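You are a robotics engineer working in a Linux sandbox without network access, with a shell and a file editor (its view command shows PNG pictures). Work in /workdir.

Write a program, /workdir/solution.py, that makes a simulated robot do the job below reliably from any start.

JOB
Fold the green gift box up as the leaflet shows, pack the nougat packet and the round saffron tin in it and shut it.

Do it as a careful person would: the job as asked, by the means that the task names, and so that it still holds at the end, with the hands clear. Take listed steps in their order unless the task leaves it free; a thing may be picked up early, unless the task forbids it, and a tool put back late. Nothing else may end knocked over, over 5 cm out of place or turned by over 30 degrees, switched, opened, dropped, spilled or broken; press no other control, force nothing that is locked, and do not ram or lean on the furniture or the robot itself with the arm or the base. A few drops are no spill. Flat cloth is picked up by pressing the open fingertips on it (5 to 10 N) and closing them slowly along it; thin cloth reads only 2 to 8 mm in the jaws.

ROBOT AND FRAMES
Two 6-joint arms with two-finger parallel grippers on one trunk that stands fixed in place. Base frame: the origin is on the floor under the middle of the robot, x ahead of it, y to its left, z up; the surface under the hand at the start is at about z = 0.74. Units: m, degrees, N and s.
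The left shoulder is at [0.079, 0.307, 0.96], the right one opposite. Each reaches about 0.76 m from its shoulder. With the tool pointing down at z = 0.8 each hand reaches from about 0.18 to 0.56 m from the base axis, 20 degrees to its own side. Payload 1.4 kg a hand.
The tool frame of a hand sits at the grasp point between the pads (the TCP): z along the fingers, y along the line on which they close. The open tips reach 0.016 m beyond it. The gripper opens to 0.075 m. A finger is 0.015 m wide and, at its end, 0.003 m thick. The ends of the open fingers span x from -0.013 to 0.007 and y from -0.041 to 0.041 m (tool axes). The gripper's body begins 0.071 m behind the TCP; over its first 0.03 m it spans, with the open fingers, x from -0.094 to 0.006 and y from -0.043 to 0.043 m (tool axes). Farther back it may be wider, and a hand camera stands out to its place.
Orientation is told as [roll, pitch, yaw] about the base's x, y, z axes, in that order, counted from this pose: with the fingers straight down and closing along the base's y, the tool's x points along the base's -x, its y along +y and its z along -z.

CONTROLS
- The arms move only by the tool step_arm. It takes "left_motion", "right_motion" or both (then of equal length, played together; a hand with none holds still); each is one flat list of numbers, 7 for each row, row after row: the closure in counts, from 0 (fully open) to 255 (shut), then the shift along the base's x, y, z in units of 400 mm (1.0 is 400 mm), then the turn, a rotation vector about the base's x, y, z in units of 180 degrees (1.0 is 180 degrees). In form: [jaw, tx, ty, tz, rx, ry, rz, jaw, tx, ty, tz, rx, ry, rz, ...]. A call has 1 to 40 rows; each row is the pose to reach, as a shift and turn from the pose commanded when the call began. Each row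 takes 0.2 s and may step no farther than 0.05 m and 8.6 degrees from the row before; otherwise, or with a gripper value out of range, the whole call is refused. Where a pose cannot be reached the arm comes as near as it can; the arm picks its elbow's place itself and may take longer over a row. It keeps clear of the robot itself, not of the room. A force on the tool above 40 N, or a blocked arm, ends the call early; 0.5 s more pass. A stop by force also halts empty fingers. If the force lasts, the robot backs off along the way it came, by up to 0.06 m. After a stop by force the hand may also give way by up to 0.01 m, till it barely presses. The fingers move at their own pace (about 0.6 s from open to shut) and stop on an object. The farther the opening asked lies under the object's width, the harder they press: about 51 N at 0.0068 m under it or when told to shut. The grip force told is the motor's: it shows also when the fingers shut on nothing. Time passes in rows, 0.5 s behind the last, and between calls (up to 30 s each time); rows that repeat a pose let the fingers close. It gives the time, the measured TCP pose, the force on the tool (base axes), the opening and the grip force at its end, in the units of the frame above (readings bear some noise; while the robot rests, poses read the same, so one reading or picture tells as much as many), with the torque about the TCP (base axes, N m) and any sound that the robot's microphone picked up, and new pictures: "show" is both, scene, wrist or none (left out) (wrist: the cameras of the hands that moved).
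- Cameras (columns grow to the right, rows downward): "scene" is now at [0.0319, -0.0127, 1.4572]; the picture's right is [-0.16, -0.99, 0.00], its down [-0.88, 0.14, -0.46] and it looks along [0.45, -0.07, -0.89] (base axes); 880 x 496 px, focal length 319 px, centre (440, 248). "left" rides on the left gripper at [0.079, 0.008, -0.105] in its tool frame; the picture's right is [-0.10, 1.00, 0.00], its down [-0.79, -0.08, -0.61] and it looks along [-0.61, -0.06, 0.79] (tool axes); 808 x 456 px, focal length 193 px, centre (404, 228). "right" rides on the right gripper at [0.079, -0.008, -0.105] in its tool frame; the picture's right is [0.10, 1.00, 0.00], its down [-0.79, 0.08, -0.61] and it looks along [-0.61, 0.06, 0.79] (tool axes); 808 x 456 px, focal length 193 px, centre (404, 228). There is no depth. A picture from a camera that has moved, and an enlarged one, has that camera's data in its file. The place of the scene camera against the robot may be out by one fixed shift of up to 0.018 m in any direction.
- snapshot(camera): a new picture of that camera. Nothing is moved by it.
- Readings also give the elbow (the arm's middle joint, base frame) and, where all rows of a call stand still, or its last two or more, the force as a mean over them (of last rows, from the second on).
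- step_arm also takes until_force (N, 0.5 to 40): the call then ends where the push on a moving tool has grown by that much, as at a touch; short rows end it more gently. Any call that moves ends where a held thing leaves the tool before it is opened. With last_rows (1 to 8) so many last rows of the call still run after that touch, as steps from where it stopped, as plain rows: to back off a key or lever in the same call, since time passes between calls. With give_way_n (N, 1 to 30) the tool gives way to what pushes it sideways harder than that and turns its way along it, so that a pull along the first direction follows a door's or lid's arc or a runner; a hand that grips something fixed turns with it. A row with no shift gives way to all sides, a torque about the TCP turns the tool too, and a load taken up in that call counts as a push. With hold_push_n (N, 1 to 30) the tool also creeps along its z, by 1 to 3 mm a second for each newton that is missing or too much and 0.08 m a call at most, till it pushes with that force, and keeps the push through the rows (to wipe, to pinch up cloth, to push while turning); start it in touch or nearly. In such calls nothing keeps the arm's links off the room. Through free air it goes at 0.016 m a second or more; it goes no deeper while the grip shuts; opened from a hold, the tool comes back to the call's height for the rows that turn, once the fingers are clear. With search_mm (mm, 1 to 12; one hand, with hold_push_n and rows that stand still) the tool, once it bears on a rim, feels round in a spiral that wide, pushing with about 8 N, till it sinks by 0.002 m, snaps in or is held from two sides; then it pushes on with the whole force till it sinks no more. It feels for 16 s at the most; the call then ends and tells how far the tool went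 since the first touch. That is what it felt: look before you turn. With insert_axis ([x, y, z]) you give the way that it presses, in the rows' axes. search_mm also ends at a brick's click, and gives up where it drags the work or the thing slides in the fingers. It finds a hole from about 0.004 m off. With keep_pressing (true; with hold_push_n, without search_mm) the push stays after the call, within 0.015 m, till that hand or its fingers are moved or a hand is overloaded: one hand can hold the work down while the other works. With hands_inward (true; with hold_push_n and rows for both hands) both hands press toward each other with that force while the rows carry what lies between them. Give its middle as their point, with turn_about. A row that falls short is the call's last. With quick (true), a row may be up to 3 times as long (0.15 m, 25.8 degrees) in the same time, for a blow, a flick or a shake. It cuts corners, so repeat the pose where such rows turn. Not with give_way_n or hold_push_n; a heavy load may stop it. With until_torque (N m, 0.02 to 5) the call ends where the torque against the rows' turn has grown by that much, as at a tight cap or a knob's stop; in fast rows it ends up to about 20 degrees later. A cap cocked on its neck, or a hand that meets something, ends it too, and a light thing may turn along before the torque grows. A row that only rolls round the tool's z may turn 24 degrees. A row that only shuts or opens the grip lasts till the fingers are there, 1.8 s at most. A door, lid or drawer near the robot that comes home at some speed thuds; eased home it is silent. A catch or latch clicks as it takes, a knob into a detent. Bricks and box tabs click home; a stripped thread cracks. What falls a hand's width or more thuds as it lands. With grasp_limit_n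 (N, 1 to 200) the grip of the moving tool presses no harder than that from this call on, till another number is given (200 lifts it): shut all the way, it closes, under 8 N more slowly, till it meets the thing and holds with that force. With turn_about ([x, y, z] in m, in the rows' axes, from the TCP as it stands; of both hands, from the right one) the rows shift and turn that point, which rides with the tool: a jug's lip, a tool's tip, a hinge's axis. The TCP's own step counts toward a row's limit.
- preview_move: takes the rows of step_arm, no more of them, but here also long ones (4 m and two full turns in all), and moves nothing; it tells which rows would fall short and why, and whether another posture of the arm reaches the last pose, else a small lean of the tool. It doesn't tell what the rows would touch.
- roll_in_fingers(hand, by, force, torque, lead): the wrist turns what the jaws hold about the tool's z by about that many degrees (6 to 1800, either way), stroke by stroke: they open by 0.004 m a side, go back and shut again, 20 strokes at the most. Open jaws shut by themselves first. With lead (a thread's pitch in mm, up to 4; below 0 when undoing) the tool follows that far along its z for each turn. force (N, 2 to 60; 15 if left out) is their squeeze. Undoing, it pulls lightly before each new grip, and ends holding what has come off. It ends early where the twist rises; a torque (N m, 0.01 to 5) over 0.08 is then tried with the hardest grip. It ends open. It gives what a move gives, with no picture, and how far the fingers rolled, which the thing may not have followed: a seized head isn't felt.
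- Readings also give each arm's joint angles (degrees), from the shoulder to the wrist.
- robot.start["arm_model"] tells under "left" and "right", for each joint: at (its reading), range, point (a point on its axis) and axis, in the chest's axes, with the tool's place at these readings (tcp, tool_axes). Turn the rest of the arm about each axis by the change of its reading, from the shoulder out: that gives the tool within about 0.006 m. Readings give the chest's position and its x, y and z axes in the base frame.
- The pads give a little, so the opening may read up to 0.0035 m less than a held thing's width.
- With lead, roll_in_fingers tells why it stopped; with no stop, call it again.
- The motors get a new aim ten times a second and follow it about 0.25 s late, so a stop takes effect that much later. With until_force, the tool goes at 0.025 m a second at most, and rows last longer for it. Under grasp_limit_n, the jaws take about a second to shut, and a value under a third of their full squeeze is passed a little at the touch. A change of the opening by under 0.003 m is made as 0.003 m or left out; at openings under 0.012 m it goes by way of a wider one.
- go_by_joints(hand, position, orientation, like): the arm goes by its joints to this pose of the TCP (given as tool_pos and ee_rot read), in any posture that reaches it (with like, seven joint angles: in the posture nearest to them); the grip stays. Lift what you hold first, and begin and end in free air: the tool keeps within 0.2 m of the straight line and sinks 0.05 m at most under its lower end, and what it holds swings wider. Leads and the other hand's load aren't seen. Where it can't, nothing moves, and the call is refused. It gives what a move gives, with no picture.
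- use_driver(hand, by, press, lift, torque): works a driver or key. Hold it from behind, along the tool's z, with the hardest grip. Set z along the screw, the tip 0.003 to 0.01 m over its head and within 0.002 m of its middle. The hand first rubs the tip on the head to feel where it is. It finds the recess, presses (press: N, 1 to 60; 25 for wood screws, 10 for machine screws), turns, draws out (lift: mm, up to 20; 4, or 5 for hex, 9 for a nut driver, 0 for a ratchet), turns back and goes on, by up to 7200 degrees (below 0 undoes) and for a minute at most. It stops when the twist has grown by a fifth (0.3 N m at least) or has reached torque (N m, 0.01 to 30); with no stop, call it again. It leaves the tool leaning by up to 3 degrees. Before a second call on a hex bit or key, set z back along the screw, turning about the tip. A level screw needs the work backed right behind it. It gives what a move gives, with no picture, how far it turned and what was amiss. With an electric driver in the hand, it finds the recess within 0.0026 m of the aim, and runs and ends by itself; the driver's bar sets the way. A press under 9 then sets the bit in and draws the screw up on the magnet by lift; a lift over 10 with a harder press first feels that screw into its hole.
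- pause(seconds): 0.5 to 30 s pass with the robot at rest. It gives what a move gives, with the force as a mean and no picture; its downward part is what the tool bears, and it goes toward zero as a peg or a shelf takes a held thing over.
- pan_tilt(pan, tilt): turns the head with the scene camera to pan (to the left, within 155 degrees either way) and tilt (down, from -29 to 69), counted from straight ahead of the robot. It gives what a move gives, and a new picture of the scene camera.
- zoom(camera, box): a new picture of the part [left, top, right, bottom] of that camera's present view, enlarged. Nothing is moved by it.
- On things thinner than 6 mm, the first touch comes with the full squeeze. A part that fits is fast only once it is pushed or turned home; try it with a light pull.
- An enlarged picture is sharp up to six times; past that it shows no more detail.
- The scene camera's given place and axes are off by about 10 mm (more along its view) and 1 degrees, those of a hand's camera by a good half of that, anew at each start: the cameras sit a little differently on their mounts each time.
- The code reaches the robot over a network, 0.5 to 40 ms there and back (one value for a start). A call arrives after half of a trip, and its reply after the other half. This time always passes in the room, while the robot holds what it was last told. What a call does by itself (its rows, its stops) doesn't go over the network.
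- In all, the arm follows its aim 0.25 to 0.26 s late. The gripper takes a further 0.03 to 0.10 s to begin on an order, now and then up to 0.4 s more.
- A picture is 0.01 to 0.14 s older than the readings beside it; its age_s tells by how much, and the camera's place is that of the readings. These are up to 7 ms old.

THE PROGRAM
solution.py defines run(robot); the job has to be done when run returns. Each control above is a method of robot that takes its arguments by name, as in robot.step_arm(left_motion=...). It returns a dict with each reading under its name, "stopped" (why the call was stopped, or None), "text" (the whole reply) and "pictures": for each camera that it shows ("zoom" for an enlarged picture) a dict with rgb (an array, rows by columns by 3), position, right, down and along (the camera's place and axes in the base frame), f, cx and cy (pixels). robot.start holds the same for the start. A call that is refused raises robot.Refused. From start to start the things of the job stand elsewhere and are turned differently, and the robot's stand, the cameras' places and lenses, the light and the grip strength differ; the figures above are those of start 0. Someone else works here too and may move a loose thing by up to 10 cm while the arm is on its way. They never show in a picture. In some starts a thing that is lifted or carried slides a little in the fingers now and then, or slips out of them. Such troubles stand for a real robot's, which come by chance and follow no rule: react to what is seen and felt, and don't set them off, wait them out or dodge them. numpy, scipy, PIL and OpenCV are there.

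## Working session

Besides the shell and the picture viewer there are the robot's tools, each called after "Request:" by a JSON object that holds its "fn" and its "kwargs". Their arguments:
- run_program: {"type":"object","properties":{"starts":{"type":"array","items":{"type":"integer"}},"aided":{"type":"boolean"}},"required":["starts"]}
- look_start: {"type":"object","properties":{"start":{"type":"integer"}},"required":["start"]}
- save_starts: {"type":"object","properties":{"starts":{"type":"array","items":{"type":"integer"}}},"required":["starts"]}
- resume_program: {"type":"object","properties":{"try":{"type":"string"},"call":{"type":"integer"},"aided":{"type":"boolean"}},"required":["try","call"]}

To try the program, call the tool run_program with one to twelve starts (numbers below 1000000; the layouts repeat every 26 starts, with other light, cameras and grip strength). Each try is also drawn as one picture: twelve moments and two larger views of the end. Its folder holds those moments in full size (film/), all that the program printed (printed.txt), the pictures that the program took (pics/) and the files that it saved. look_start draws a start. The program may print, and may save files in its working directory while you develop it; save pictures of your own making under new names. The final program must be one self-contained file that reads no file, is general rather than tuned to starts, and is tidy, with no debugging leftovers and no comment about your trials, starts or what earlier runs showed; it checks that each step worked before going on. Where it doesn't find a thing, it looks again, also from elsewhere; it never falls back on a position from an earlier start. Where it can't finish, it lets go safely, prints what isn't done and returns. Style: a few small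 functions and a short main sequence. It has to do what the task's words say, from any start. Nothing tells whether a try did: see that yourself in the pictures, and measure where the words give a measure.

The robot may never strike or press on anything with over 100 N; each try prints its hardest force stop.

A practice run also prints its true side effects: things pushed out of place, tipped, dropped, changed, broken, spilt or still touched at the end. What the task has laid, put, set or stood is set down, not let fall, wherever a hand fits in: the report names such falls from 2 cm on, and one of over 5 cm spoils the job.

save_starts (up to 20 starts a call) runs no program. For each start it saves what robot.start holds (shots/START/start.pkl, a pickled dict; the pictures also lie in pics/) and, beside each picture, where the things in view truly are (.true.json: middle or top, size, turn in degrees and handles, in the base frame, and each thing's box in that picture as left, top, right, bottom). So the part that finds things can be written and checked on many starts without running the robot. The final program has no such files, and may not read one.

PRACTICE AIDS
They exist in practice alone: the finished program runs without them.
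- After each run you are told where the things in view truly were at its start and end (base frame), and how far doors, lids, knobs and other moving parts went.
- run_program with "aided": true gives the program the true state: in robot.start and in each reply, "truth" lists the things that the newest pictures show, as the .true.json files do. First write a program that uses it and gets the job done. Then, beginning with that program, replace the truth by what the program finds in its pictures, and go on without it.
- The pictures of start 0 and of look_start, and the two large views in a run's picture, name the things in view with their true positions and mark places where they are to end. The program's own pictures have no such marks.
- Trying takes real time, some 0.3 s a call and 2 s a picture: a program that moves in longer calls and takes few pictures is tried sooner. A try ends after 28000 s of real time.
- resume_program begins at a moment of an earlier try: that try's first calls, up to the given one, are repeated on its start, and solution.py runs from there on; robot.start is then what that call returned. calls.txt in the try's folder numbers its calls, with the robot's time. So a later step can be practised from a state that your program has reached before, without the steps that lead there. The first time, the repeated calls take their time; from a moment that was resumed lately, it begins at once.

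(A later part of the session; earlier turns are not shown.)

```bash
cd /workdir && ls && wc -l src/*.py && cat src/e_fold.py
```

```text
__pycache__
b.sh
dev
mk.sh
pics
runs
shots
solution.py
src
start0
v.sh
  310 src/a_arm.py
   52 src/b_card.py
  123 src/c_see.py
  138 src/d_find.py
  413 src/e_fold.py
  130 src/f_goods.py
  125 src/g_lid.py
   59 src/h_main.py
 1350 total


END = {'front': -1, 'back': 1}
ON_FLOOR = Pose([3, 36, 3], aim(35, 2, 90), 47)
# Where the box stands, and its yaw, once its right side is up.
MIDDLE = (389, 92, 1)
# The way of a flat panel's edge as it is pried up: y, z and the panel's slope.
EAR_ARC = [(90 + 54 * cos(a), 54 * sin(a), a) for a in (0, 18, 28, 38, 48)]
FLAP_ARC = [(218.5, 0, 0), (215.5, 20, 5), (208, 36, 14), (199, 48, 22), (189, 57, 28)]
# By an ear's angle: how high it is pushed, and the hand's lean, pitch and yaw.
EAR_AIM = {'front': [(-60, 36, 0, 12, 90), (-30, 36, 10, 20, 90), (0, 36, 30, 20, 90), (35, 30, 40, 22, 70), (70, 25, 45, 20, 60),
                     (100, 23, 45, 15, 65), (115, 23, 40, 10, 65), (130, 23, 35, 0, 65), (142, 23, 25, 0, 65), (155, 23, 25, -10, 85)],
           'back': [(0, 18, 50, 8, 0), (35, 20, 50, 15, 0), (70, 22, 42, 28, 25), (100, 22, 40, 30, 35), (120, 22, 40, 28, 55),
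                    (155, 22, 38, 28, 60)]}
# Rolling a side wall: the outer wall's angle, that of the two creases above it, the hand's lean, its opening and its force in y and z.
ROLL = [(36, 12, 60, 0, 0, 0), (50, 11, 60, 14, -0.8, 0.5), (65, 16, 60, 36, -1.3, 0.3), (80, 22, 55, 58, -2, 0), (90, 30, 45, 72, -2, -1),
        (90, 38, 36, 72, -2, -2), (90, 45, 28, 68, -2, -2.5), (90, 53, 20, 60, -1.5, -3), (90, 62, 12, 48, -1, -3.5),
        (90, 72, 5, 33, -1, -3), (90, 82, 0, 24, 0, -2)]


def keyed(x, table):
    table = np.array(table, float)
    return [np.interp(x, table[:, 0], column) for column in table.T[1:]]


def press(rig, side, pose, force):
    path = [pose.but(by=by) for by in ([-6, 0, 78], [0, 0, 45], [0, 0, 12], [0, 0, -2])]
    rig.move({side: path + [pose.but(force=[0, 0, -force])]}, swing=True)
    rig.expect(floor=0)


def hold_down(rig, side, pose, force):
    before = rig.origin
    press(rig, side, pose, force)
    look(rig)
    if np.linalg.norm(rig.origin - before) > 10:
        raise Failed('the box has moved')


def check_grip(rig, side, least=1):
    if rig.width(side) < least:
        raise Failed('the %s hand has no hold of the card' % NAME[side])


def pinch(rig, side, force):
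    rig.move({side: rig.at(side).but(grip=True, gap=3)}, hold=5, grasp_limit_n=force)
    check_grip(rig, side)


def let_go(rig, side, gap, back):
    rig.move({side: rig.at(side).slack().but(grip=False, gap=gap)}, hold=3)
    rig.move({side: rig.at(side).back(back)}, hold=0, grasp_limit_n=200)


def withdraw(rig):
    """Let go, with the hand that presses hardest last, park both hands and look at the box."""
    for side in sorted(NAME, key=lambda s: -rig.at(s).force[2]):
        pose = rig.at(side)
        if pose.p[2] < 160:
            with contextlib.suppress(Failed):
                let_go(rig, side, min(75, rig.width(side) + 28) if pose.grip else pose.gap, 70)
            with contextlib.suppress(Failed):
                rig.move({side: rig.at(side).but(by=[0, 10, 40])}, hold=0)
    park(rig, LEFT, RIGHT)
    look(rig)


def stands_at(rig, x, y, yaw, within):
    return np.linalg.norm(rig.origin[:2] - [x, y]) < within and abs(rig.yaw - yaw) < within / 3.5


def slide(rig, x, y, yaw, within):
    """Draw the flat blank over the table with the fingertips on its side flaps."""
    goal, holds = np.array([x, y, TABLE]), [Pose([0, 180, 3], aim(lean, 1, 90), 40) for lean in (20, 32, 8)]
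    for _ in range(5):
        if stands_at(rig, x, y, yaw, within):
            break
        for side in NAME:
            way = (goal - rig.origin) @ rig.frame(side)
            press(rig, side, rig.choose(lambda p: {side: [p, p.but(by=way), p.but(by=[-6, 0, 78])]}, holds), 10)
        marks = {side: rig.tip(side) for side in NAME}
        rig.set_box(goal, yaw)
        ways = {side: (marks[side] - rig.tip(side)) * [1, 1, 0] for side in NAME}
        along = {side: way / np.linalg.norm(way) for side, way in ways.items()}
        for _ in range(8):
            rig.move({s: rig.at(s).but(by=ways[s], force=4 * along[s] + [0, 0, -10]) for s in NAME}, step=10)
            ways = {s: along[s] * max(0, (marks[s] - rig.tip(s)) @ along[s] + 4) for s in NAME}
            LOG('  miss', *[I(marks[s] - rig.tip(s)) for s in NAME])  #D
            if np.abs([*ways.values()]).max() < 2:
                break
        rests = {side: rig.at(side).but(p=[*rig.tip(side)[:2], 3], force=[0, 0, -8]) for side in NAME}
        rig.move({side: [rest, rest.slack(), rest.slack().but(by=[0, 0, 70])] for side, rest in rests.items()}, hold=0)
        park(rig, LEFT, RIGHT)
        look(rig)


def shift(rig, x, y, yaw, within=7):
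    """Bring the box to a place by its front wall."""
    take = Pose([-56.5, 35, 42], aim(8, 0, 90), 45).turned(ry(rig.folds[0, 'floor']), about=[56.5, 0, 0])
    for _ in range(3):
        if stands_at(rig, x, y, yaw, within):
            break
        rig.move({LEFT: [take.back(55), take]}, swing=True)
        pinch(rig, LEFT, 7)
        held = rig.at(LEFT)
        rig.set_box([x, y, TABLE], yaw)
        rig.move({LEFT: held}, hold=2, grasp_limit_n=25)
        withdraw(rig)


def draw_near(rig, yaw):
    """Bring the box where both hands reach its back wall."""
    shift(rig, 408 - rig.berth[1] / 5, rig.berth[1], yaw)


def pry(rig, side, x, arc, axes, push, gap, **bend):
    """Lift a flat panel's edge by a finger's friction till its crease keeps a bend, then get under it."""
    y = arc[0][0]
    edge = Pose([x, y + 1, 5 * abs(axes[2, 0])], axes, 70, 1)
    beside = edge.but(by=[0, 9, 0])
    above = [beside.but(by=[0, 0, 30]), beside.but(by=[0, 0, 8])]
    rising = [edge.but(by=[0, at - y, z], force=rx(slope) @ [0, -push, 0]) for at, z, slope in arc]
    rig.move({side: above}, swing=True, hold=0)
    for down in (2.5, 4, 3, 5):
        rig.move({side: [beside.but(by=[0, 0, -3]), beside.but(force=[0, 0, -down]), edge.but(force=[0, -2.5, -down]),
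                         edge.but(force=[0, -push, -down])]}, step=4)
        rig.move({side: rising[:2]}, step=6)
        T(rig, side, tag='up')  #D
        if rig.tip(side)[1] > rising[1].p[1] - 15:
            break
        rig.move({side: above}, hold=0)
    else:
        raise Failed('the finger keeps slipping off the edge')
    low = Pose([x, y + 14, 3], aim(44, 10), gap, 1)
    rig.move({side: rising[2:]}, step=6)
    sag = np.clip(rising[-1].p[2] - rig.tip(side)[2] - 4, 0, 12)
    rig.move({side: rising[-1].but(by=[0, 0, sag])}, step=6)
    T(rig, side, tag='top')  #D
    rig.move({side: [rig.at(side).slack(), low.but(by=[0, 4, 30], axes=axes, gap=70), low.but(by=[0, 4, 14], gap=70),
                     low.but(by=[0, 4, 8]), low]}, hold=0)
    rig.expect(side, **bend)
    look(rig)
    rig.move({side: rig.at(side).but(p=[x, y - 15, 3])}, step=6, hold=0)


def ear_grip(wall, angle, ear=42):
    angles = {wall: angle, wall + ' ear': ear}
    return Pose(on(wall + ' ear', angles, END[wall] * 87, 123), placed(wall, angles)[0] @ aim(90 - ear, 7 - 7 * END[wall]), 3, grip=True)


def bend_wall(rig, wall):
    """Break a wall's crease by lifting one of its ears, and press that ear flat again."""
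    side = END[wall]
    if wall == 'front':
        slide(rig, *rig.berth, 1.5, 11)
    else:
        draw_near(rig, -2)
    hold_down(rig, -side, Pose([5 + 5 * side, 50, 3], aim(28, 2, 90), 58), 20)
    pry(rig, side, END[wall] * 82, EAR_ARC, aim(7, 8), 8, 40, **{wall + '_ear': 12})
    rig.move({side: [rig.at(side).but(p=[END[wall] * 86, 125, 19]), ear_grip(wall, 0).but(gap=14, grip=False)]}, step=6)
    pinch(rig, side, 30)
    T(rig, side)  #D
    rig.move({side: [ear_grip(wall, a) for a in range(6, 49, 6)]})
    T(rig, side)  #D
    rig.move({side: [ear_grip(wall, a) for a in range(42, 20, -6)]})
    let_go(rig, side, 30, 50)
    flat = Pose([END[wall] * 68, 133, 3], aim(25, 10))
    rig.move({side: [flat.but(by=[0, 0, 45]), flat.but(force=[0, 0, -2]), flat.but(by=[0, 10, 60])]}, step=8)
    rig.expect(side, **{wall + '_ear': 10})
    rig.expect(**{wall: 14})


def wall_angle(rig, wall):
    if wall == 'front':
        return measure(rig, 0, front=range(0, 111, 2))
    lid_is_creased = rig.folds.get((0, 'lid'), 0) < -12
    if measure(rig, 0, back=range(0, 106, 3), lid=range(-25, -14 if lid_is_creased else 16, 5)) < 25:
        # The lid's weight tips the box till a back wall that is bent so little lies on the table.
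        guesses = [{**rig.folds, (0, 'floor'): a, (0, 'back'): a, (0, 'lid'): 0} for a in range(0, 22, 3)]
        (_, origin, yaw), rig.folds = max(((fit_box(rig.view, rig.origin, rig.yaw, g), g) for g in guesses), key=lambda fit: fit[0][0])
        rig.set_box(origin, yaw)
        LOG('  tipped', _, rig.folds[0, 'floor'])  #D
    return rig.folds[0, 'back']


def is_bent(rig, wall):
    return wall_angle(rig, wall) > 7


def is_upright(rig, wall):
    return wall_angle(rig, wall) > 86


def crease_wall(rig, wall):
    {'front': crease_front, 'back': crease_back}[wall](rig, RIGHT)


def wing_grip(angle, lid=0):
    wing = np.interp(angle + lid, [0, 21, 50, 70, 90, 110, 130, 170], [35, 25, 18, 8, 0, -8, -15, -22])
    angles = {'back': angle, 'lid': lid, 'wing': wing}
    return Pose(on('wing', angles, 184, 112), placed('lid', angles)[0] @ aim(90 - wing, -3), 3, grip=True)


def back_push(angle, force):
    along = ry(-np.interp(angle, [130, 160], [155, 172]))
    return Pose(on('back', {'back': angle}, 106, 25, -0.5), aim(15, -20, 90), force=along @ [0, 0, force])


def crease_back(rig, side):
    """One hand swings the lid and the back wall over by a wing; the other presses the crease so that the wall stands."""
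    draw_near(rig, -2)
    hold_down(rig, -side, Pose([-8, 40, 3], aim(0, 20, 90)), 20)
    stands, under = max(21, rig.folds[0, 'back']), wing_grip(18).but(grip=False, gap=70, tip=1, p=[180, 110, 12])
    take = wing_grip(stands).but(grip=False, gap=40 if stands < 30 else 70)
    approach = [under.but(by=[0, 45, 30]), under.but(by=[0, 40, 0]), under] if stands < 30 else [take.back(60)]
    rig.move({side: approach + [take]}, swing=True)
    pinch(rig, side, 200)
    rig.move({side: [wing_grip(a, (a - 20) / 5).but(force=ry(-a) @ [0, 0, a / 60]) for a in range(25, 81, 5) if a > stands]
              + [wing_grip(88, 10).but(force=[-1, 0, -3.5])]})
    check_grip(rig, side)
    rig.expect(back=86, lid=12)
    T(rig, side)  #D
    holder = rig.at(-side).slack()
    rig.move({-side: [holder.but(by=by) for by in ([0, 0, 0], [0, 0, 12], [-4, 70, 14], [-15, 150, 20])]
              + [Pose([-20, 225, 45], aim(12, 20, 90)), Pose([50, 200, 80], aim(15, -10, 90))]}, hold=0)
    rig.move({side: [wing_grip(a, 14).but(force=[0, 0, -3.5]) for a in range(97, 133, 5)]})
    rig.expect(back=134, lid=10)
    rig.expect(side, wing=-18)
    rig.expect(-side, back_ear=0)
    look(rig)
    rig.move({-side: back_push(125, 0).but(by=[0, 0, 35])})
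    T(rig, side)  #D
    steps = [(130, 0, 132, 14, -3), (138, 5, 138, 8, -2), (145, 10, 144, 0, 0), (150, 16, 148, -15, 0), (152, 20, 150, -35, 0),
             (154, 20, 150, -58, 0), (156, 20, 153, -25, 0)]
    rig.move({-side: [back_push(a, f) for a, f, *_ in steps],
              side: [wing_grip(a, lid).but(force=[0, 0, f]) for *_, a, lid, f in steps]}, step=6)
    T(rig, side)  #D
    let_go(rig, side, 60, 25)
    rig.move({side: Pose([10, 190, 120], aim(65), 60)}, swing=True, hold=0)
    rig.move({-side: back_push(160, 24)}, hold=15)
    T(rig, side)  #D
    easing = [back_push(a, f) for a, f in ((150, 12), (140, 6), (125, 3), (110, 0), (95, 0))]
    rig.move({-side: easing + [Pose([108, 30, 66], aim(20, -6, 90))]}, step=6, hold=0)
    rig.move({-side: Pose([110, 200, 80], aim(15, 0, 90))}, hold=0)
    rig.expect(back=93, lid=-18)
    rig.expect(side, back_ear=-40, wing=-4)
    rig.expect(-side, back_ear=-40)


def front_edge(angle):
    """A finger hooked on the front wall's raised edge."""
    deep, lean, pitch, push, raising = keyed(angle, [(15, 9, 28, 20, 4, 1), (30, 10, 30, 24, 4.5, 2), (50, 13, 34, 26, 3.5, 2)])
    axes = aim(lean, pitch, 90)
    return Pose(on('front', {'front': angle}, -116, 30, -1) + deep * axes[:, 2], axes, force=[push, 0, raising])


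def front_push(angle, force):
    x, pitch, slant = keyed(angle, [(50, -106, 28, 0), (90, -99, 8, 12), (105, -98, 3, 16), (120, -98, -2, 14), (135, -103, -3, 0),
                                    (147, -106, -2, -6), (160, -106, -1, -3)])
    return behind('front', {'front': angle}, x, 42, aim(38, pitch, 90)).but(force=ry(angle + slant) @ [0, 0, force])


def crease_front(rig, side):
    """Push the front wall far over, with a growing force that stays square to it, so that it springs back upright."""
    slide(rig, *rig.berth, 1.5, 16)
    hold_down(rig, -side, Pose([50, 25, 3], aim(33, 0, 90), 70), 18)
    stands = rig.folds[0, 'front']
    path = [front_edge(a) for a in (15, 30, 42) if stands < 35] + [front_push(a, a / 22) for a in range(55, 106, 10) if a > stands - 20]
    start = path[0].slack().but(by=[-12, 0, 0])
    rig.move({side: [start.but(by=[-5, 15, 50]), start]}, swing=True)
    rig.move({side: path}, step=6)
    rig.expect(front=max(100, stands))
    look(rig)
    for force in range(7, 26, 3):
        T(rig, side)  #D
        x, _, z = rig.tip(side)
        rig.move({side: front_push(min(160, 96 + np.degrees(np.arctan2(x + 56.5, z))), force)}, step=7, hold=force // 4)
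    T(rig, side)  #D
    easing = [front_push(a, max(0, a - 95) / 7) for a in range(150, 84, -13)]
    rig.move({side: easing + [easing[-1].but(by=[-12, 0, 0])]}, step=6)
    rig.expect(front=93)
    for s in NAME:
        rig.expect(s, front_ear=-42)


def ear_push(wall, ear, force):
    angles = {wall: 92 + np.interp(ear, [0, 40, 90, 150], [0, 4, 0, -8]), wall + ' ear': ear}
    height, *slant = keyed(ear, EAR_AIM[wall])
    spot = behind(wall + ' ear', angles, END[wall] * (56.5 + height), 129, aim(*slant))
    return spot.but(force=placed(wall + ' ear', angles)[0] @ [0, 0, force])


def fold_ear(rig, side, wall):
    """Sweep an ear far in, so that it springs back to about square."""
    if wall == 'back':
        path = [Pose([108, 112, 15], aim(50, 3)), Pose([85, 122, 16], aim(50, 5))]
    else:
        path = [ear_push(wall, e, max(0, 0.4 + e / 100)) for e in range(-60, 0, 15)]
    path += [ear_push(wall, e, 0.4 + e / 100) for e in range(0, 151, 15)]
    rig.move({side: Pose([0, 220, 100], aim(45, 10, 20))}, swing=True, hold=0)
    rig.move({side: [path[0].back(65), path[0]]}, swing=True)
    rig.expect(side, **{wall + '_ear': 82})
    rig.move({side: path[1:]}, step=8, hold=2)
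    T(rig, side)  #D
    rig.move({side: [ear_push(wall, e, max(0, e - 90) / 60) for e in (135, 120, 100, 80, 65)]}, step=10, hold=0)
    rig.move({side: rig.at(side).back(70)}, hold=0)
    rig.expect(**{wall: 80})


def fold_ears(rig, side):
    draw_near(rig, 1.5)
    hold_down(rig, -side, ON_FLOOR, 16)
    for wall in ('back', 'front'):
        if rig.folds.get((side, wall + ' ear'), 0) < 65:
            fold_ear(rig, side, wall)


def ears_are_in(rig, side):
    for wall in END:
        wall_angle(rig, wall)
    return min([measure(rig, side, **{wall + '_ear': range(-50, 101, 3)}) for wall in END]) >= 65


def ear_top(wall, angle):
    pitch = {'front': 8, 'back': 32}[wall] + END[wall] * (angle - 85)
    return Pose(on(wall + ' ear', {wall: angle, wall + ' ear': 88}, END[wall] * 84, 122), aim(4 - 4 * END[wall], pitch), 3, grip=True)


def square(rig, side, wall):
    """Set a wall upright by its folded ear."""
    take = ear_top(wall, 76).but(grip=False, gap=34, by=[0, 3, 0])
    rig.move({side: [take.back(55), take]}, swing=True)
    pinch(rig, side, 10)
    rig.move({side: [ear_top(wall, 85), ear_top(wall, 92), ear_top(wall, 97).but(force=[-END[wall] * 2, 0, -2])]}, step=4, hold=3)
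    T(rig, side)  #D
    rig.move({side: ear_top(wall, 90)}, hold=0)
    let_go(rig, side, 30, 55)
    rig.expect(**{wall: 86})


def under_outer(angle, force):
    return Pose(on('outer', {'outer': angle}, -3, 145, -2), aim(54, 14), force=rx(angle) @ [0, 0, force])


def over_inner(outer, curl, lean, gap, push, down):
    tip = on('inner', {'outer': outer, 'top': curl, 'inner': curl}, -6, 197, -1)
    return Pose(tip, aim(lean, np.interp(lean, [30, 60], [28, 16])), gap, -1, [0, push, down])


def lies_flat(rig, side):
    """Whether the last look shows a side flap's far end on the table."""
    spots = rig.view.pixels(rig.origin, rig.yaw, {}, side, 'inner', np.linspace((-45, 208), (-15, 208), 7))
    return sample(rig.view.bare, spots).mean() < 0.5


def roll_side(rig, side):
    """Stand a side wall up and roll it over the ears, ending with both its layers in the jaws."""
    if lies_flat(rig, side):
        pry(rig, side, 0, FLAP_ARC, aim(15, 15), 7, 0, outer=0, top=14, inner=0)
        rig.move({side: [Pose([-3, 192, 24], aim(50, 12)), Pose([-3, 165, 17], aim(52, 14)), under_outer(16, 0)]}, step=7)
    else:
        rig.move({side: [under_outer(16, 0).but(by=[0, 80, 10]), under_outer(16, 0)]}, swing=True)
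    rig.move({side: [under_outer(a, f) for a, f in ((25, 2), (35, 3), (50, 3), (65, 2), (80, 2), (90, 2))]}, step=5)
    T(rig, side)  #D
    rig.move({side: [under_outer(a, 0) for a in (70, 50, 38)] + [over_inner(*ROLL[0])]}, step=8)
    rig.expect(side, outer=90, top=80, inner=100, front_ear=90, back_ear=90)
    rig.move({side: [over_inner(*step) for step in ROLL[1:6]]}, step=7)
    T(rig, side)  #D
    rig.move({side: [over_inner(*step) for step in ROLL[6:9]]}, step=7)
    T(rig, side)  #D
    rig.move({side: [over_inner(*step) for step in ROLL[9:]]}, step=7)
    T(rig, side)  #D
    seated = Pose([-6, 85.5, 14], aim(-4, 26), 17, -1, [0, 6, 0])
    rig.move({side: [Pose([-6, 74, 17], aim(0, 26), 24, -1, [0, 1, -1]), Pose([-6, 80, 14], aim(-3, 26), 21, -1, [0, 4, 0]), seated]},
             step=4, hold=2)
    for squeeze, down in ((22, 2), (35, -2), (50, -2)):
        rig.move({side: seated.but(gap=10, force=[0, 2, -down], grip=True)}, hold=6, grasp_limit_n=squeeze)
        T(rig, side)  #D
        if rig.width(side) < 16:
            break


def click_side(rig, side):
    """Tip the gripped wall till its tabs click into the floor."""
    rig.move({side: rig.at(side).but(force=[0, 0, -3])}, grasp_limit_n=22)
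    rig.move({-side: [rig.at(-side).slack(), rig.at(-side).back(95)]}, hold=0)
    rig.move({side: rig.at(side).but(force=[0, 0, -10])})
    park(rig, -side)
    for lean in (-10, -17, 0, -12, -19, 4, -12):
        if not has_clicked(rig, side):
            rig.move({side: rig.at(side).but(axes=aim(lean, 26), gap=10 - 0.4 * lean, force=[0, 0, -14])}, step=4, hold=2)
    rig.move({side: rig.at(side).but(axes=aim(0, 26), gap=10, force=[0, 0, -2])}, step=4, hold=0)


def make_side(rig, side):
    if side == RIGHT:
        draw_near(rig, 1.5)
    else:
        shift(rig, *MIDDLE)
    hold_down(rig, -side, ON_FLOOR, 17)
    if side == RIGHT and lies_flat(rig, side):
        square(rig, side, 'back')
        square(rig, side, 'front')
        park(rig, side)
        look(rig)
    rig.clicks = 0
    roll_side(rig, side)
    click_side(rig, side)
    rig.expect(front=89, back=89)


def has_clicked(rig, side):
    return rig.clicks >= 2 and rig.folds.get((side, 'outer')) == 90
```

```bash
cd /workdir && cat src/a_arm.py src/b_card.py src/h_main.py
```

```text
import contextlib
import re
from itertools import islice, product

import cv2
import numpy as np
from scipy.ndimage import map_coordinates
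from scipy.optimize import least_squares

# Lengths are in mm. The box frame has its origin under the middle of the box's floor, x toward
# the lid, y to the left and z up. Hand poses are written for the left hand and mirrored for the right.
LEFT, RIGHT = 1, -1
NAME = {LEFT: 'left', RIGHT: 'right'}
TABLE = 740.0
TRIES = 6
FELL_SHORT = re.compile(r'(\w+) hand out of reach.*row (\d+):.*short by (?!0\.0 m).*')
STIFFNESS = np.array([80, 80, 80, 10, 10, 10]) * 1000.0
EASY_POSTURE = np.radians([0, 30, 80, 30, 90, 0])
# Spheres (x, y, z, radius) that wrap the hand, in tool axes.
HAND_SPHERES = np.array([[0, 30, 0, 15], [0, -30, 0, 15], [-75, 28, -72, 25], [-75, -28, -72, 25], [-20, 28, -72, 25],
                         [-20, -28, -72, 25], [-44, 0, -135, 42], [30, 0, -130, 25], [95, 0, -115, 36]])


class Failed(Exception):
    """A step did not work."""


def turn(vector):
    return cv2.Rodrigues(np.asarray(vector, float))[0]


def turn_vector(matrix):
    return cv2.Rodrigues(matrix)[0].ravel()


def rx(deg): return turn([np.radians(deg), 0, 0])
def ry(deg): return turn([0, np.radians(deg), 0])
def rz(deg): return turn([0, 0, np.radians(deg)])
def sin(deg): return np.sin(np.radians(deg))
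def cos(deg): return np.cos(np.radians(deg))


def aim(lean=0, pitch=0, yaw=0):
    """Tool axes: the hand leans outward and toward the robot; at yaw 90 the jaws close along x."""
    return rx(-lean) @ ry(-pitch) @ rz(-yaw) @ np.diag([-1.0, 1, -1])


class Pose:
    """A fingertip's place, the tool's axes, the opening, which tip (1, -1, 0 for midway) and the force and torque to exert."""

    def __init__(self, p, axes, gap=0, tip=0, force=(0, 0, 0), grip=False, torque=(0, 0, 0)):
        self.p, self.axes, self.gap, self.tip = np.array(p, float), axes, gap, tip
        self.force, self.grip, self.torque = np.array(force, float), grip, np.array(torque, float)

    def but(self, by=0, **changes):
        return Pose(**{**vars(self), 'p': self.p + by, **changes})

    def slack(self):
        return self.but(force=(0, 0, 0), torque=(0, 0, 0))

    def back(self, distance):
        return self.slack().but(by=-distance * self.axes[:, 2])

    def turned(self, matrix, about):
        return self.but(p=about + matrix @ (self.p - about), axes=matrix @ self.axes)

    def toward(self, other, t):
        def mix(a, b): return a + t * (b - a)
        axes = turn(t * turn_vector(other.axes @ self.axes.T)) @ self.axes
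        return Pose(mix(self.p, other.p), axes, mix(self.gap, other.gap), mix(self.tip, other.tip),
                    mix(self.force, other.force), other.grip, mix(self.torque, other.torque))

    def rows_to(self, other, step):
        angle = np.degrees(np.linalg.norm(turn_vector(other.axes @ self.axes.T)))
        return max(np.linalg.norm(other.p - self.p) / step, angle / min(6, step / 2 + 1),
                   np.linalg.norm(other.force - self.force) / 2.5, abs(other.gap - self.gap) / 15)

    def offset(self):
        return np.array([1.5, self.tip * (self.gap / 2 + 1), 16])

    def jaw(self):
        return 255 if self.grip else int(round(255 * (1 - np.clip(self.gap, 0, 75) / 75)))


class Arm:
    """Kinematics of one arm, and the joint angles that it was last sent to."""

    def __init__(self, start, side):
        model, used = start['arm_model'][NAME[side]], [0, 1, 3, 4, 5, 6]
        chest = np.array(start['chest position'])
        self.side, self.name = side, NAME[side]
        self.at, self.limits = np.radians(model['at'])[used], np.radians(model['range'])[used]
        self.points = (np.array(model['point'])[used] + chest) * 1000
        self.axes = np.array([a / np.linalg.norm(a) for a in np.array(model['axis'])[used]])
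        self.tcp, self.tool = (np.array(model['tcp']) + chest) * 1000, turn(turn_vector(np.array(model['tool_axes']).T))
        self.error, self.mount = np.zeros(6), np.zeros(6)
        self.sent, self.wanted, self.lead, self.pose = self.read(start), self.read(start), np.zeros(6), None
        self.target, self.astray = np.r_[self.sent, 0], False

    def read(self, reply):
        return np.radians(np.delete(reply[self.name + '_joint angles'], 2))

    def forward(self, q):
        """TCP, tool axes, Jacobian and a point on each joint's axis."""
        rot, shift, axes, points = np.eye(3), np.zeros(3), [], []
        for axis, point, angle in zip(self.axes, self.points, q - self.at):
            axes.append(rot @ axis)
            points.append(rot @ point + shift)
            rot = rot @ turn(axis * angle)
            shift = points[-1] - rot @ point
        tcp, axes, points = rot @ self.tcp + shift, np.array(axes), np.array(points)
        return tcp, rot @ self.tool, np.vstack([np.cross(axes, tcp - points).T, axes.T]), points

    def inverse(self, tcp, axes, q):
        """Joint readings that truly put the tool there, or None."""
        weight = np.array([1, 1, 1, 200, 200, 200])
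        for q in (q, EASY_POSTURE):
            for _ in range(40):
                p, rot, jac, _ = self.forward(q + self.error)
                miss, jac = np.r_[tcp - p, turn_vector(axes @ rot.T)] * weight, jac * weight[:, None]
                if np.linalg.norm(miss) < 0.05:
                    return q
                step = np.linalg.solve(jac.T @ jac + 30 * np.eye(6), jac.T @ miss)
                q = np.clip(q + step * min(1, 0.4 / np.abs(step).max()), *self.limits.T)
        return None

    def lag(self, q):
        """How far each joint trails its command; the shoulder's friction grows with the arm's reach."""
        joints = self.forward(q)[3]
        elbow, wrist = (joints[[2, 4]] - joints[1])[:, :2] @ (joints[4] - joints[1])[:2] / np.linalg.norm((joints[4] - joints[1])[:2])
        return np.radians([0.3, 0.35 + abs(0.00105 * elbow + 0.00175 * wrist), 0.75, 0.8, 0.88, 0.75])

    def rows_between(self, q0, q1):
        (p0, r0), (p1, r1) = self.forward(q0)[:2], self.forward(q1)[:2]
        return int(max(np.linalg.norm(p1 - p0) / 45, np.linalg.norm(turn_vector(r1 @ r0.T)) / np.radians(7.8))) + 1

    def spheres(self, q):
        tcp, rot, _, j = self.forward(q)
        links = [j[4], j[3], (2 * j[3] + j[2]) / 3, (j[3] + 2 * j[2]) / 3, j[2]]
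        return np.vstack([tcp + HAND_SPHERES[:, :3] @ rot.T, links]), np.r_[HAND_SPHERES[:, 3], 50, 59, 50, 50, 60]


class Rig:
    """Moves both arms through poses given in the box frame, allowing for their soft, sticky joints."""

    def __init__(self, robot):
        self.robot, self.reply = robot, robot.start
        self.arms = {side: Arm(robot.start, side) for side in NAME}
        self.origin, self.yaw, self.folds = np.array([370, 130, TABLE]), 0.0, {(0, 'floor'): 0}
        self.scene, self.view, self.berth = None, None, None
        self.ready, self.clicks, self.laid = False, 0, set()

    def frame(self, side):
        return rz(self.yaw) @ np.diag([1.0, side, 1])

    def expect(self, side=0, **angles):
        """Note the angles at which creases should now stand; side 0 is for those in the middle."""
        self.folds.update({(side, panel.replace('_', ' ')): angle for panel, angle in angles.items()})

    def in_room(self, side, place, axes, gap=0):
        """The pose for a place in the base frame."""
        return Pose(self.frame(side).T @ (place - self.origin), rz(-side * self.yaw) @ axes, gap)

    def tool(self, side, pose):
        frame = self.frame(side)
        return self.origin + frame @ (pose.p - pose.axes @ pose.offset()), frame @ pose.axes @ np.diag([1.0, side, 1])

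    def pose_of(self, side, q, like):
        tcp, rot = self.arms[side].forward(q + self.arms[side].error)[:2]
        axes = self.frame(side).T @ rot @ np.diag([1.0, side, 1])
        return like.but(p=self.frame(side).T @ (tcp - self.origin) + axes @ like.offset(), axes=axes)

    def tip(self, side):
        """Where the fingertip is by the readings."""
        arm = self.arms[side]
        return self.pose_of(side, arm.read(self.reply), arm.pose).p

    def at(self, side):
        return self.arms[side].pose

    def set_box(self, origin, yaw):
        self.origin, self.yaw = np.array(origin, float), yaw
        for side, arm in self.arms.items():
            arm.pose = arm.pose and self.pose_of(side, arm.wanted, arm.pose)

    def solve(self, side, pose, q):
        q = self.arms[side].inverse(*self.tool(side, pose), q)
        if q is None:
            raise Failed('the %s hand cannot reach %s' % (NAME[side], pose.p.round()))
        return q

    def plan(self, paths, step, swing):
        """Joint angles and poses, row by row, for hands that keep in step; with swing, the first pose is reached by the joints."""
        rows = {side: [(self.arms[side].wanted, self.at(side))] for side in paths}
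        for index, goals in enumerate(zip(*paths.values())):
            legs = [(side, goal, *rows[side][-1]) for side, goal in zip(paths, goals)]
            if swing and index == 0:
                changes = [self.solve(side, goal, q) - q for side, goal, q, _ in legs]
                count = int(np.degrees(np.abs(changes).max()) / 4) + 1
                for (side, goal, q, _), change in zip(legs, changes):
                    rows[side] += [(q + change * (i + 1) / count, goal) for i in range(count)]
                continue
            count = int(max(last.rows_to(goal, step) for _, goal, _, last in legs)) + 1
            for side, goal, q, last in legs:
                for i in range(count):
                    between = last.toward(goal, (i + 1) / count)
                    q = self.solve(side, between, q)
                    rows[side].append((q, between))
        return {side: plan[1:] for side, plan in rows.items()}

    def targets(self, side, rows):
        """Joint targets that lead the wanted ones by the friction's lag and by the force to exert."""
        arm, out = self.arms[side], []
        for q, pose in rows:
            arm.lead = np.clip(arm.lead + (q - arm.wanted) / np.radians(0.15), -1, 1)
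            arm.wanted, arm.pose = q, pose
            load = np.r_[self.frame(side) @ pose.force, side * self.frame(side) @ pose.torque]
            push = arm.forward(q + arm.error)[2].T @ load / STIFFNESS
            target = np.clip(q + arm.lag(q) * arm.lead + push, arm.limits[:, 0] + 0.005, arm.limits[:, 1] - 0.005)
            arm.target = np.r_[target, pose.jaw()]
            out.append(arm.target)
        return out

    def rows_for(self, targets):
        """The rows of one call toward the targets, and after each row: how many targets are met and the joint angles sent."""
        sent = [{side: arm.sent for side, arm in self.arms.items()}]
        starts = {side: self.arms[side].forward(sent[0][side])[:2] for side in targets[0]}
        motions, met = {side: [] for side in starts}, [0]
        while met[-1] < len(targets) and len(met) <= 40:
            row, now = targets[met[-1]], dict(sent[-1])
            parts = max(self.arms[side].rows_between(now[side], target[:6]) for side, target in row.items())
            for side, target in row.items():
                now[side] = now[side] + (target[:6] - now[side]) / parts
                (p0, r0), (p, r) = starts[side], self.arms[side].forward(now[side])[:2]
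                motions[side] += np.r_[target[6], (p - p0) / 400, turn_vector(r @ r0.T) / np.pi].tolist()
            met.append(met[-1] + (parts == 1))
            sent.append(now)
        return {NAME[side] + '_motion': motion for side, motion in motions.items()}, met, sent

    def send(self, targets, options):
        """One call with the first of the targets (rows of {side: joints and jaw}); gives those that remain."""
        motions, met, sent = self.rows_for(targets)
        try:
            self.reply = self.robot.step_arm(**motions, **options)
        except self.robot.Refused as refusal:
            self.abandon(refusal)
        self.clicks += self.reply['text'].count('click')
        stopped, short = self.reply['stopped'], FELL_SHORT.search(self.reply['text'])
        for side, arm in self.arms.items():
            arm.sent = arm.read(self.reply) if stopped else sent[int(short[2]) if short else -1][side]
            arm.astray |= bool(short) and not stopped and arm.name == short[1]
        if stopped and 'left the tool' in stopped:
            still = {side: arm.target for side, arm in self.arms.items()}
            return [{**still, **row} for row in targets[met[int(re.search(r'row (\d+)', stopped)[1]) - 1]:]]
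        if stopped or short:
            self.abandon(stopped or short[0])
        return targets[met[-1]:]

    def abandon(self, why):
        """Give a move up, and count on from where the arms are."""
        for side, arm in self.arms.items():
            arm.wanted, arm.lead = arm.read(self.reply), np.zeros(6)
            arm.pose = self.pose_of(side, arm.wanted, arm.pose.slack())
        raise Failed('a move ended early: %s' % why)

    def move(self, paths, step=12, swing=False, hold=1, **options):
        """Run one hand or both ({side: pose or poses}) along straight lines, step mm a row."""
        plans = self.plan({side: p if isinstance(p, list) else [p] for side, p in paths.items()}, step, swing)
        targets = [dict(zip(plans, row)) for row in zip(*[self.targets(side, plan) for side, plan in plans.items()])]
        targets += targets[-1:] * hold
        while targets:
            targets = self.send(targets, options)

    def restart(self, side):
        """After a move fell short, command the arm to where it is, so that later moves count from a known pose."""
        arm, now = self.arms[side], self.reply
        with contextlib.suppress(self.robot.Refused):
            self.reply = self.robot.go_by_joints(hand=arm.name, position=now[arm.name + '_tool_pos'],
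                                                 orientation=now[arm.name + '_ee_rot'], like=now[arm.name + '_joint angles'])
            arm.sent, arm.astray = arm.read(now), False

    def width(self, side):
        return self.reply[NAME[side] + '_grip_width'] * 1000

    def room(self, paths):
        """Least slack (mm or degrees) along the paths: to joint limits, the trunk and the other arm."""
        slack, spheres = [], {s: [a.spheres(a.wanted)] for s, a in self.arms.items()}
        for side, poses in paths.items():
            arm, q, spheres[side] = self.arms[side], EASY_POSTURE, []
            for pose in poses:
                q = arm.inverse(*self.tool(side, pose), q)
                if q is None:
                    return -99
                slack.append(3 * np.degrees(np.abs(arm.limits - q[:, None]).min()))
                centres, radii = arm.spheres(q)
                spheres[side].append((centres, radii))
                slack.append((np.linalg.norm(np.maximum(centres[:, [0, 2]] - [160, 875], 0), axis=1) - radii).min())
        slack += [(np.linalg.norm(a[:, None] - b, axis=2) - ra[:, None] - rb).min()
                  for a, ra in spheres[LEFT] for b, rb in spheres[RIGHT]]
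        return min(slack)

    def choose(self, paths_for, choices, enough=20):
        """The first of the choices whose paths leave enough room, else the roomiest."""
        rooms = []
        for choice in choices:
            rooms.append(self.room(paths_for(choice)))
            if rooms[-1] >= enough:
                break
        return choices[int(np.argmax(rooms))]


# The left half of the flat blank. Each panel: parent, a point on its crease, the turn that folds it, outline.
PANELS = {
    'floor': (None, (56.5, 0), ry, [(-56.5, 0), (-56.5, 93), (56.5, 93), (56.5, 0)]),
    'front': ('floor', (-56.5, 0), ry, [(-105.5, 0), (-106.5, 4.5), (-110, 9), (-116, 11), (-116, 91.5), (-56.5, 91.5), (-56.5, 0)]),
    'back': ('floor', (56.5, 0), lambda a: ry(-a), [(56.5, 0), (56.5, 91.5), (116, 91.5), (116, 0)]),
    'lid': ('back', (116, 0), lambda a: ry(-a), [(116, 0), (116, 83.5), (226.5, 83.5), (226.5, 0)]),
    'tuck': ('lid', (226.5, 0), lambda a: ry(-a), [(226.5, 0), (226.5, 78), (259, 78), (267, 76.4), (274, 71.5), (279, 64.5), (280.5, 56.5), (280.5, 0)]),
    'front ear': ('front', (0, 90), rx, [(-114.5, 90), (-112, 118), (-99, 144), (-62, 144), (-58.8, 141), (-58.8, 90)]),
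    'back ear': ('back', (0, 90), rx, [(58.8, 90), (58.8, 141), (62, 144), (99, 144), (112, 118), (114.5, 90)]),
    'outer': ('floor', (0, 93), rx, [(-58, 93), (-58.3, 152), (58.3, 152), (58, 93)]),
    'top': ('outer', (0, 152), rx, [(-58.3, 152), (-54.5, 159), (54.5, 159), (58.3, 152)]),
    'inner': ('top', (0, 159), rx, [(-54.3, 159), (-51, 218.5), (51, 218.5), (54.3, 159)]),
    'wing': ('lid', (0, 82), rx, [(119, 82), (121.8, 93.6), (128.7, 105), (138.7, 115.3), (151.5, 124.7), (166, 133.1), (203.3, 133.1), (220.3, 82)]),
}


def placed(panel, angles):
    """The turn and shift that take a panel from the flat blank to its place, with its creases at these angles."""
    if panel is None:
        return np.eye(3), np.zeros(3)
    parent, crease, fold, _ = PANELS[panel]
    (rot, shift), own, crease = placed(parent, angles), fold(angles.get(panel, 0)), np.array([*crease, 1.5])
    return rot @ own, shift + rot @ (crease - own @ crease)


def on(panel, angles, x, y, z=1.5):
    rot, shift = placed(panel, angles)
    return shift + rot @ [x, y, z]


def finger_points():
    """Points on the edges of the shut fingers, in tool axes from between their tips."""
    d = np.arange(0, 69, 1.5)
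    wide = np.interp(d, [0, 10, 30, 45, 55, 68], [-5.5, -14.5, -36.5, -51.5, -65.5, -95])
    thick = np.interp(d, [0, 25, 68], [2, 7, 28])
    return np.vstack([np.c_[5.5 + t * (wide - 5.5), sign * (thick + t * (2.5 - thick)), -d]
                      for t in np.linspace(0, 1, 9) for sign in (1, -1)])


FINGER = finger_points()


def behind(panel, angles, x, y, axes, face=-1):
    """Shut fingers with their tips at (x, y) of a panel, just touching its outer (-1) or inner (1) face."""
    rot, shift = placed(panel, angles)
    points = FINGER @ axes.T @ rot + [x, y, 0]
    outline = np.float32(PANELS[panel][3])
    over = [cv2.pointPolygonTest(outline, (float(p[0]), abs(float(p[1]))), False) >= 0 for p in points]
    depth = 1.5 + (-face * points[over, 2]).max()
    return Pose(shift + rot @ [x, y, 1.5 + face * depth], axes)



def prepare(rig):
    """Find the blank, draw it where both hands reach it and its flaps lie clear, and calibrate the arms on it."""
    find_blank(rig)
    calibrate(rig, 3)
    rig.berth = min(410, rig.origin[0] + 108), np.clip(clear_of_board(rig), 130, 200)
    LOG('berth', I(rig.berth))  #D
    park(rig, RIGHT)
    slide(rig, *rig.berth, 1.5, 8)
    calibrate(rig, 13)
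    rig.ready = True


def is_ready(rig):
    return rig.ready


def until(rig, done, step, *args):
    """Repeat a step till, with the hands withdrawn, its check passes."""
    for _ in range(TRIES):
        try:
            step(rig, *args)
        except Failed as trouble:
            print('Interrupted:', trouble)
            LOG('TROUBLE', str(trouble)[:110], ['%s:%d' % (f.name, f.lineno) for f in traceback.extract_tb(trouble.__traceback__)][1:-1])  #D
        withdraw(rig)
        if done(rig, *args):
            return
        LOG('RETRY', step.__name__, *args)  #D
    raise Failed('a step failed %d times' % TRIES)


# Each step: its name, its check, its action and what they apply to.
STEPS = [
    ('find the blank', is_ready, prepare),
    ('bend the front wall', is_bent, bend_wall, 'front'),
    ('stand the front wall up', is_upright, crease_wall, 'front'),
    ('bend the back wall', is_bent, bend_wall, 'back'),
    ('stand the back wall up', is_upright, crease_wall, 'back'),
    ('fold the left ears in', ears_are_in, fold_ears, LEFT),
    ('fold the right ears in', ears_are_in, fold_ears, RIGHT),
    ('roll and lock the right wall', has_clicked, make_side, RIGHT),
    ('roll and lock the left wall', has_clicked, make_side, LEFT),
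    ('pack the nougat packet', is_packed, pack_in, NOUGAT),
    ('pack the saffron tin', is_packed, pack_in, TIN),
    ('shut the lid', is_shut, shut_lid),
]


def run(robot):
    rig = Rig(robot)
    for index, (_, *step) in enumerate(STEPS):
        try:
            until(rig, *step)
        except (Failed, robot.Refused) as trouble:
            print('Stopped: %s. Not done: %s.' % (trouble, ', '.join(name for name, *_ in STEPS[index:])))
            return
    print('The box is folded, packed and shut.')
```

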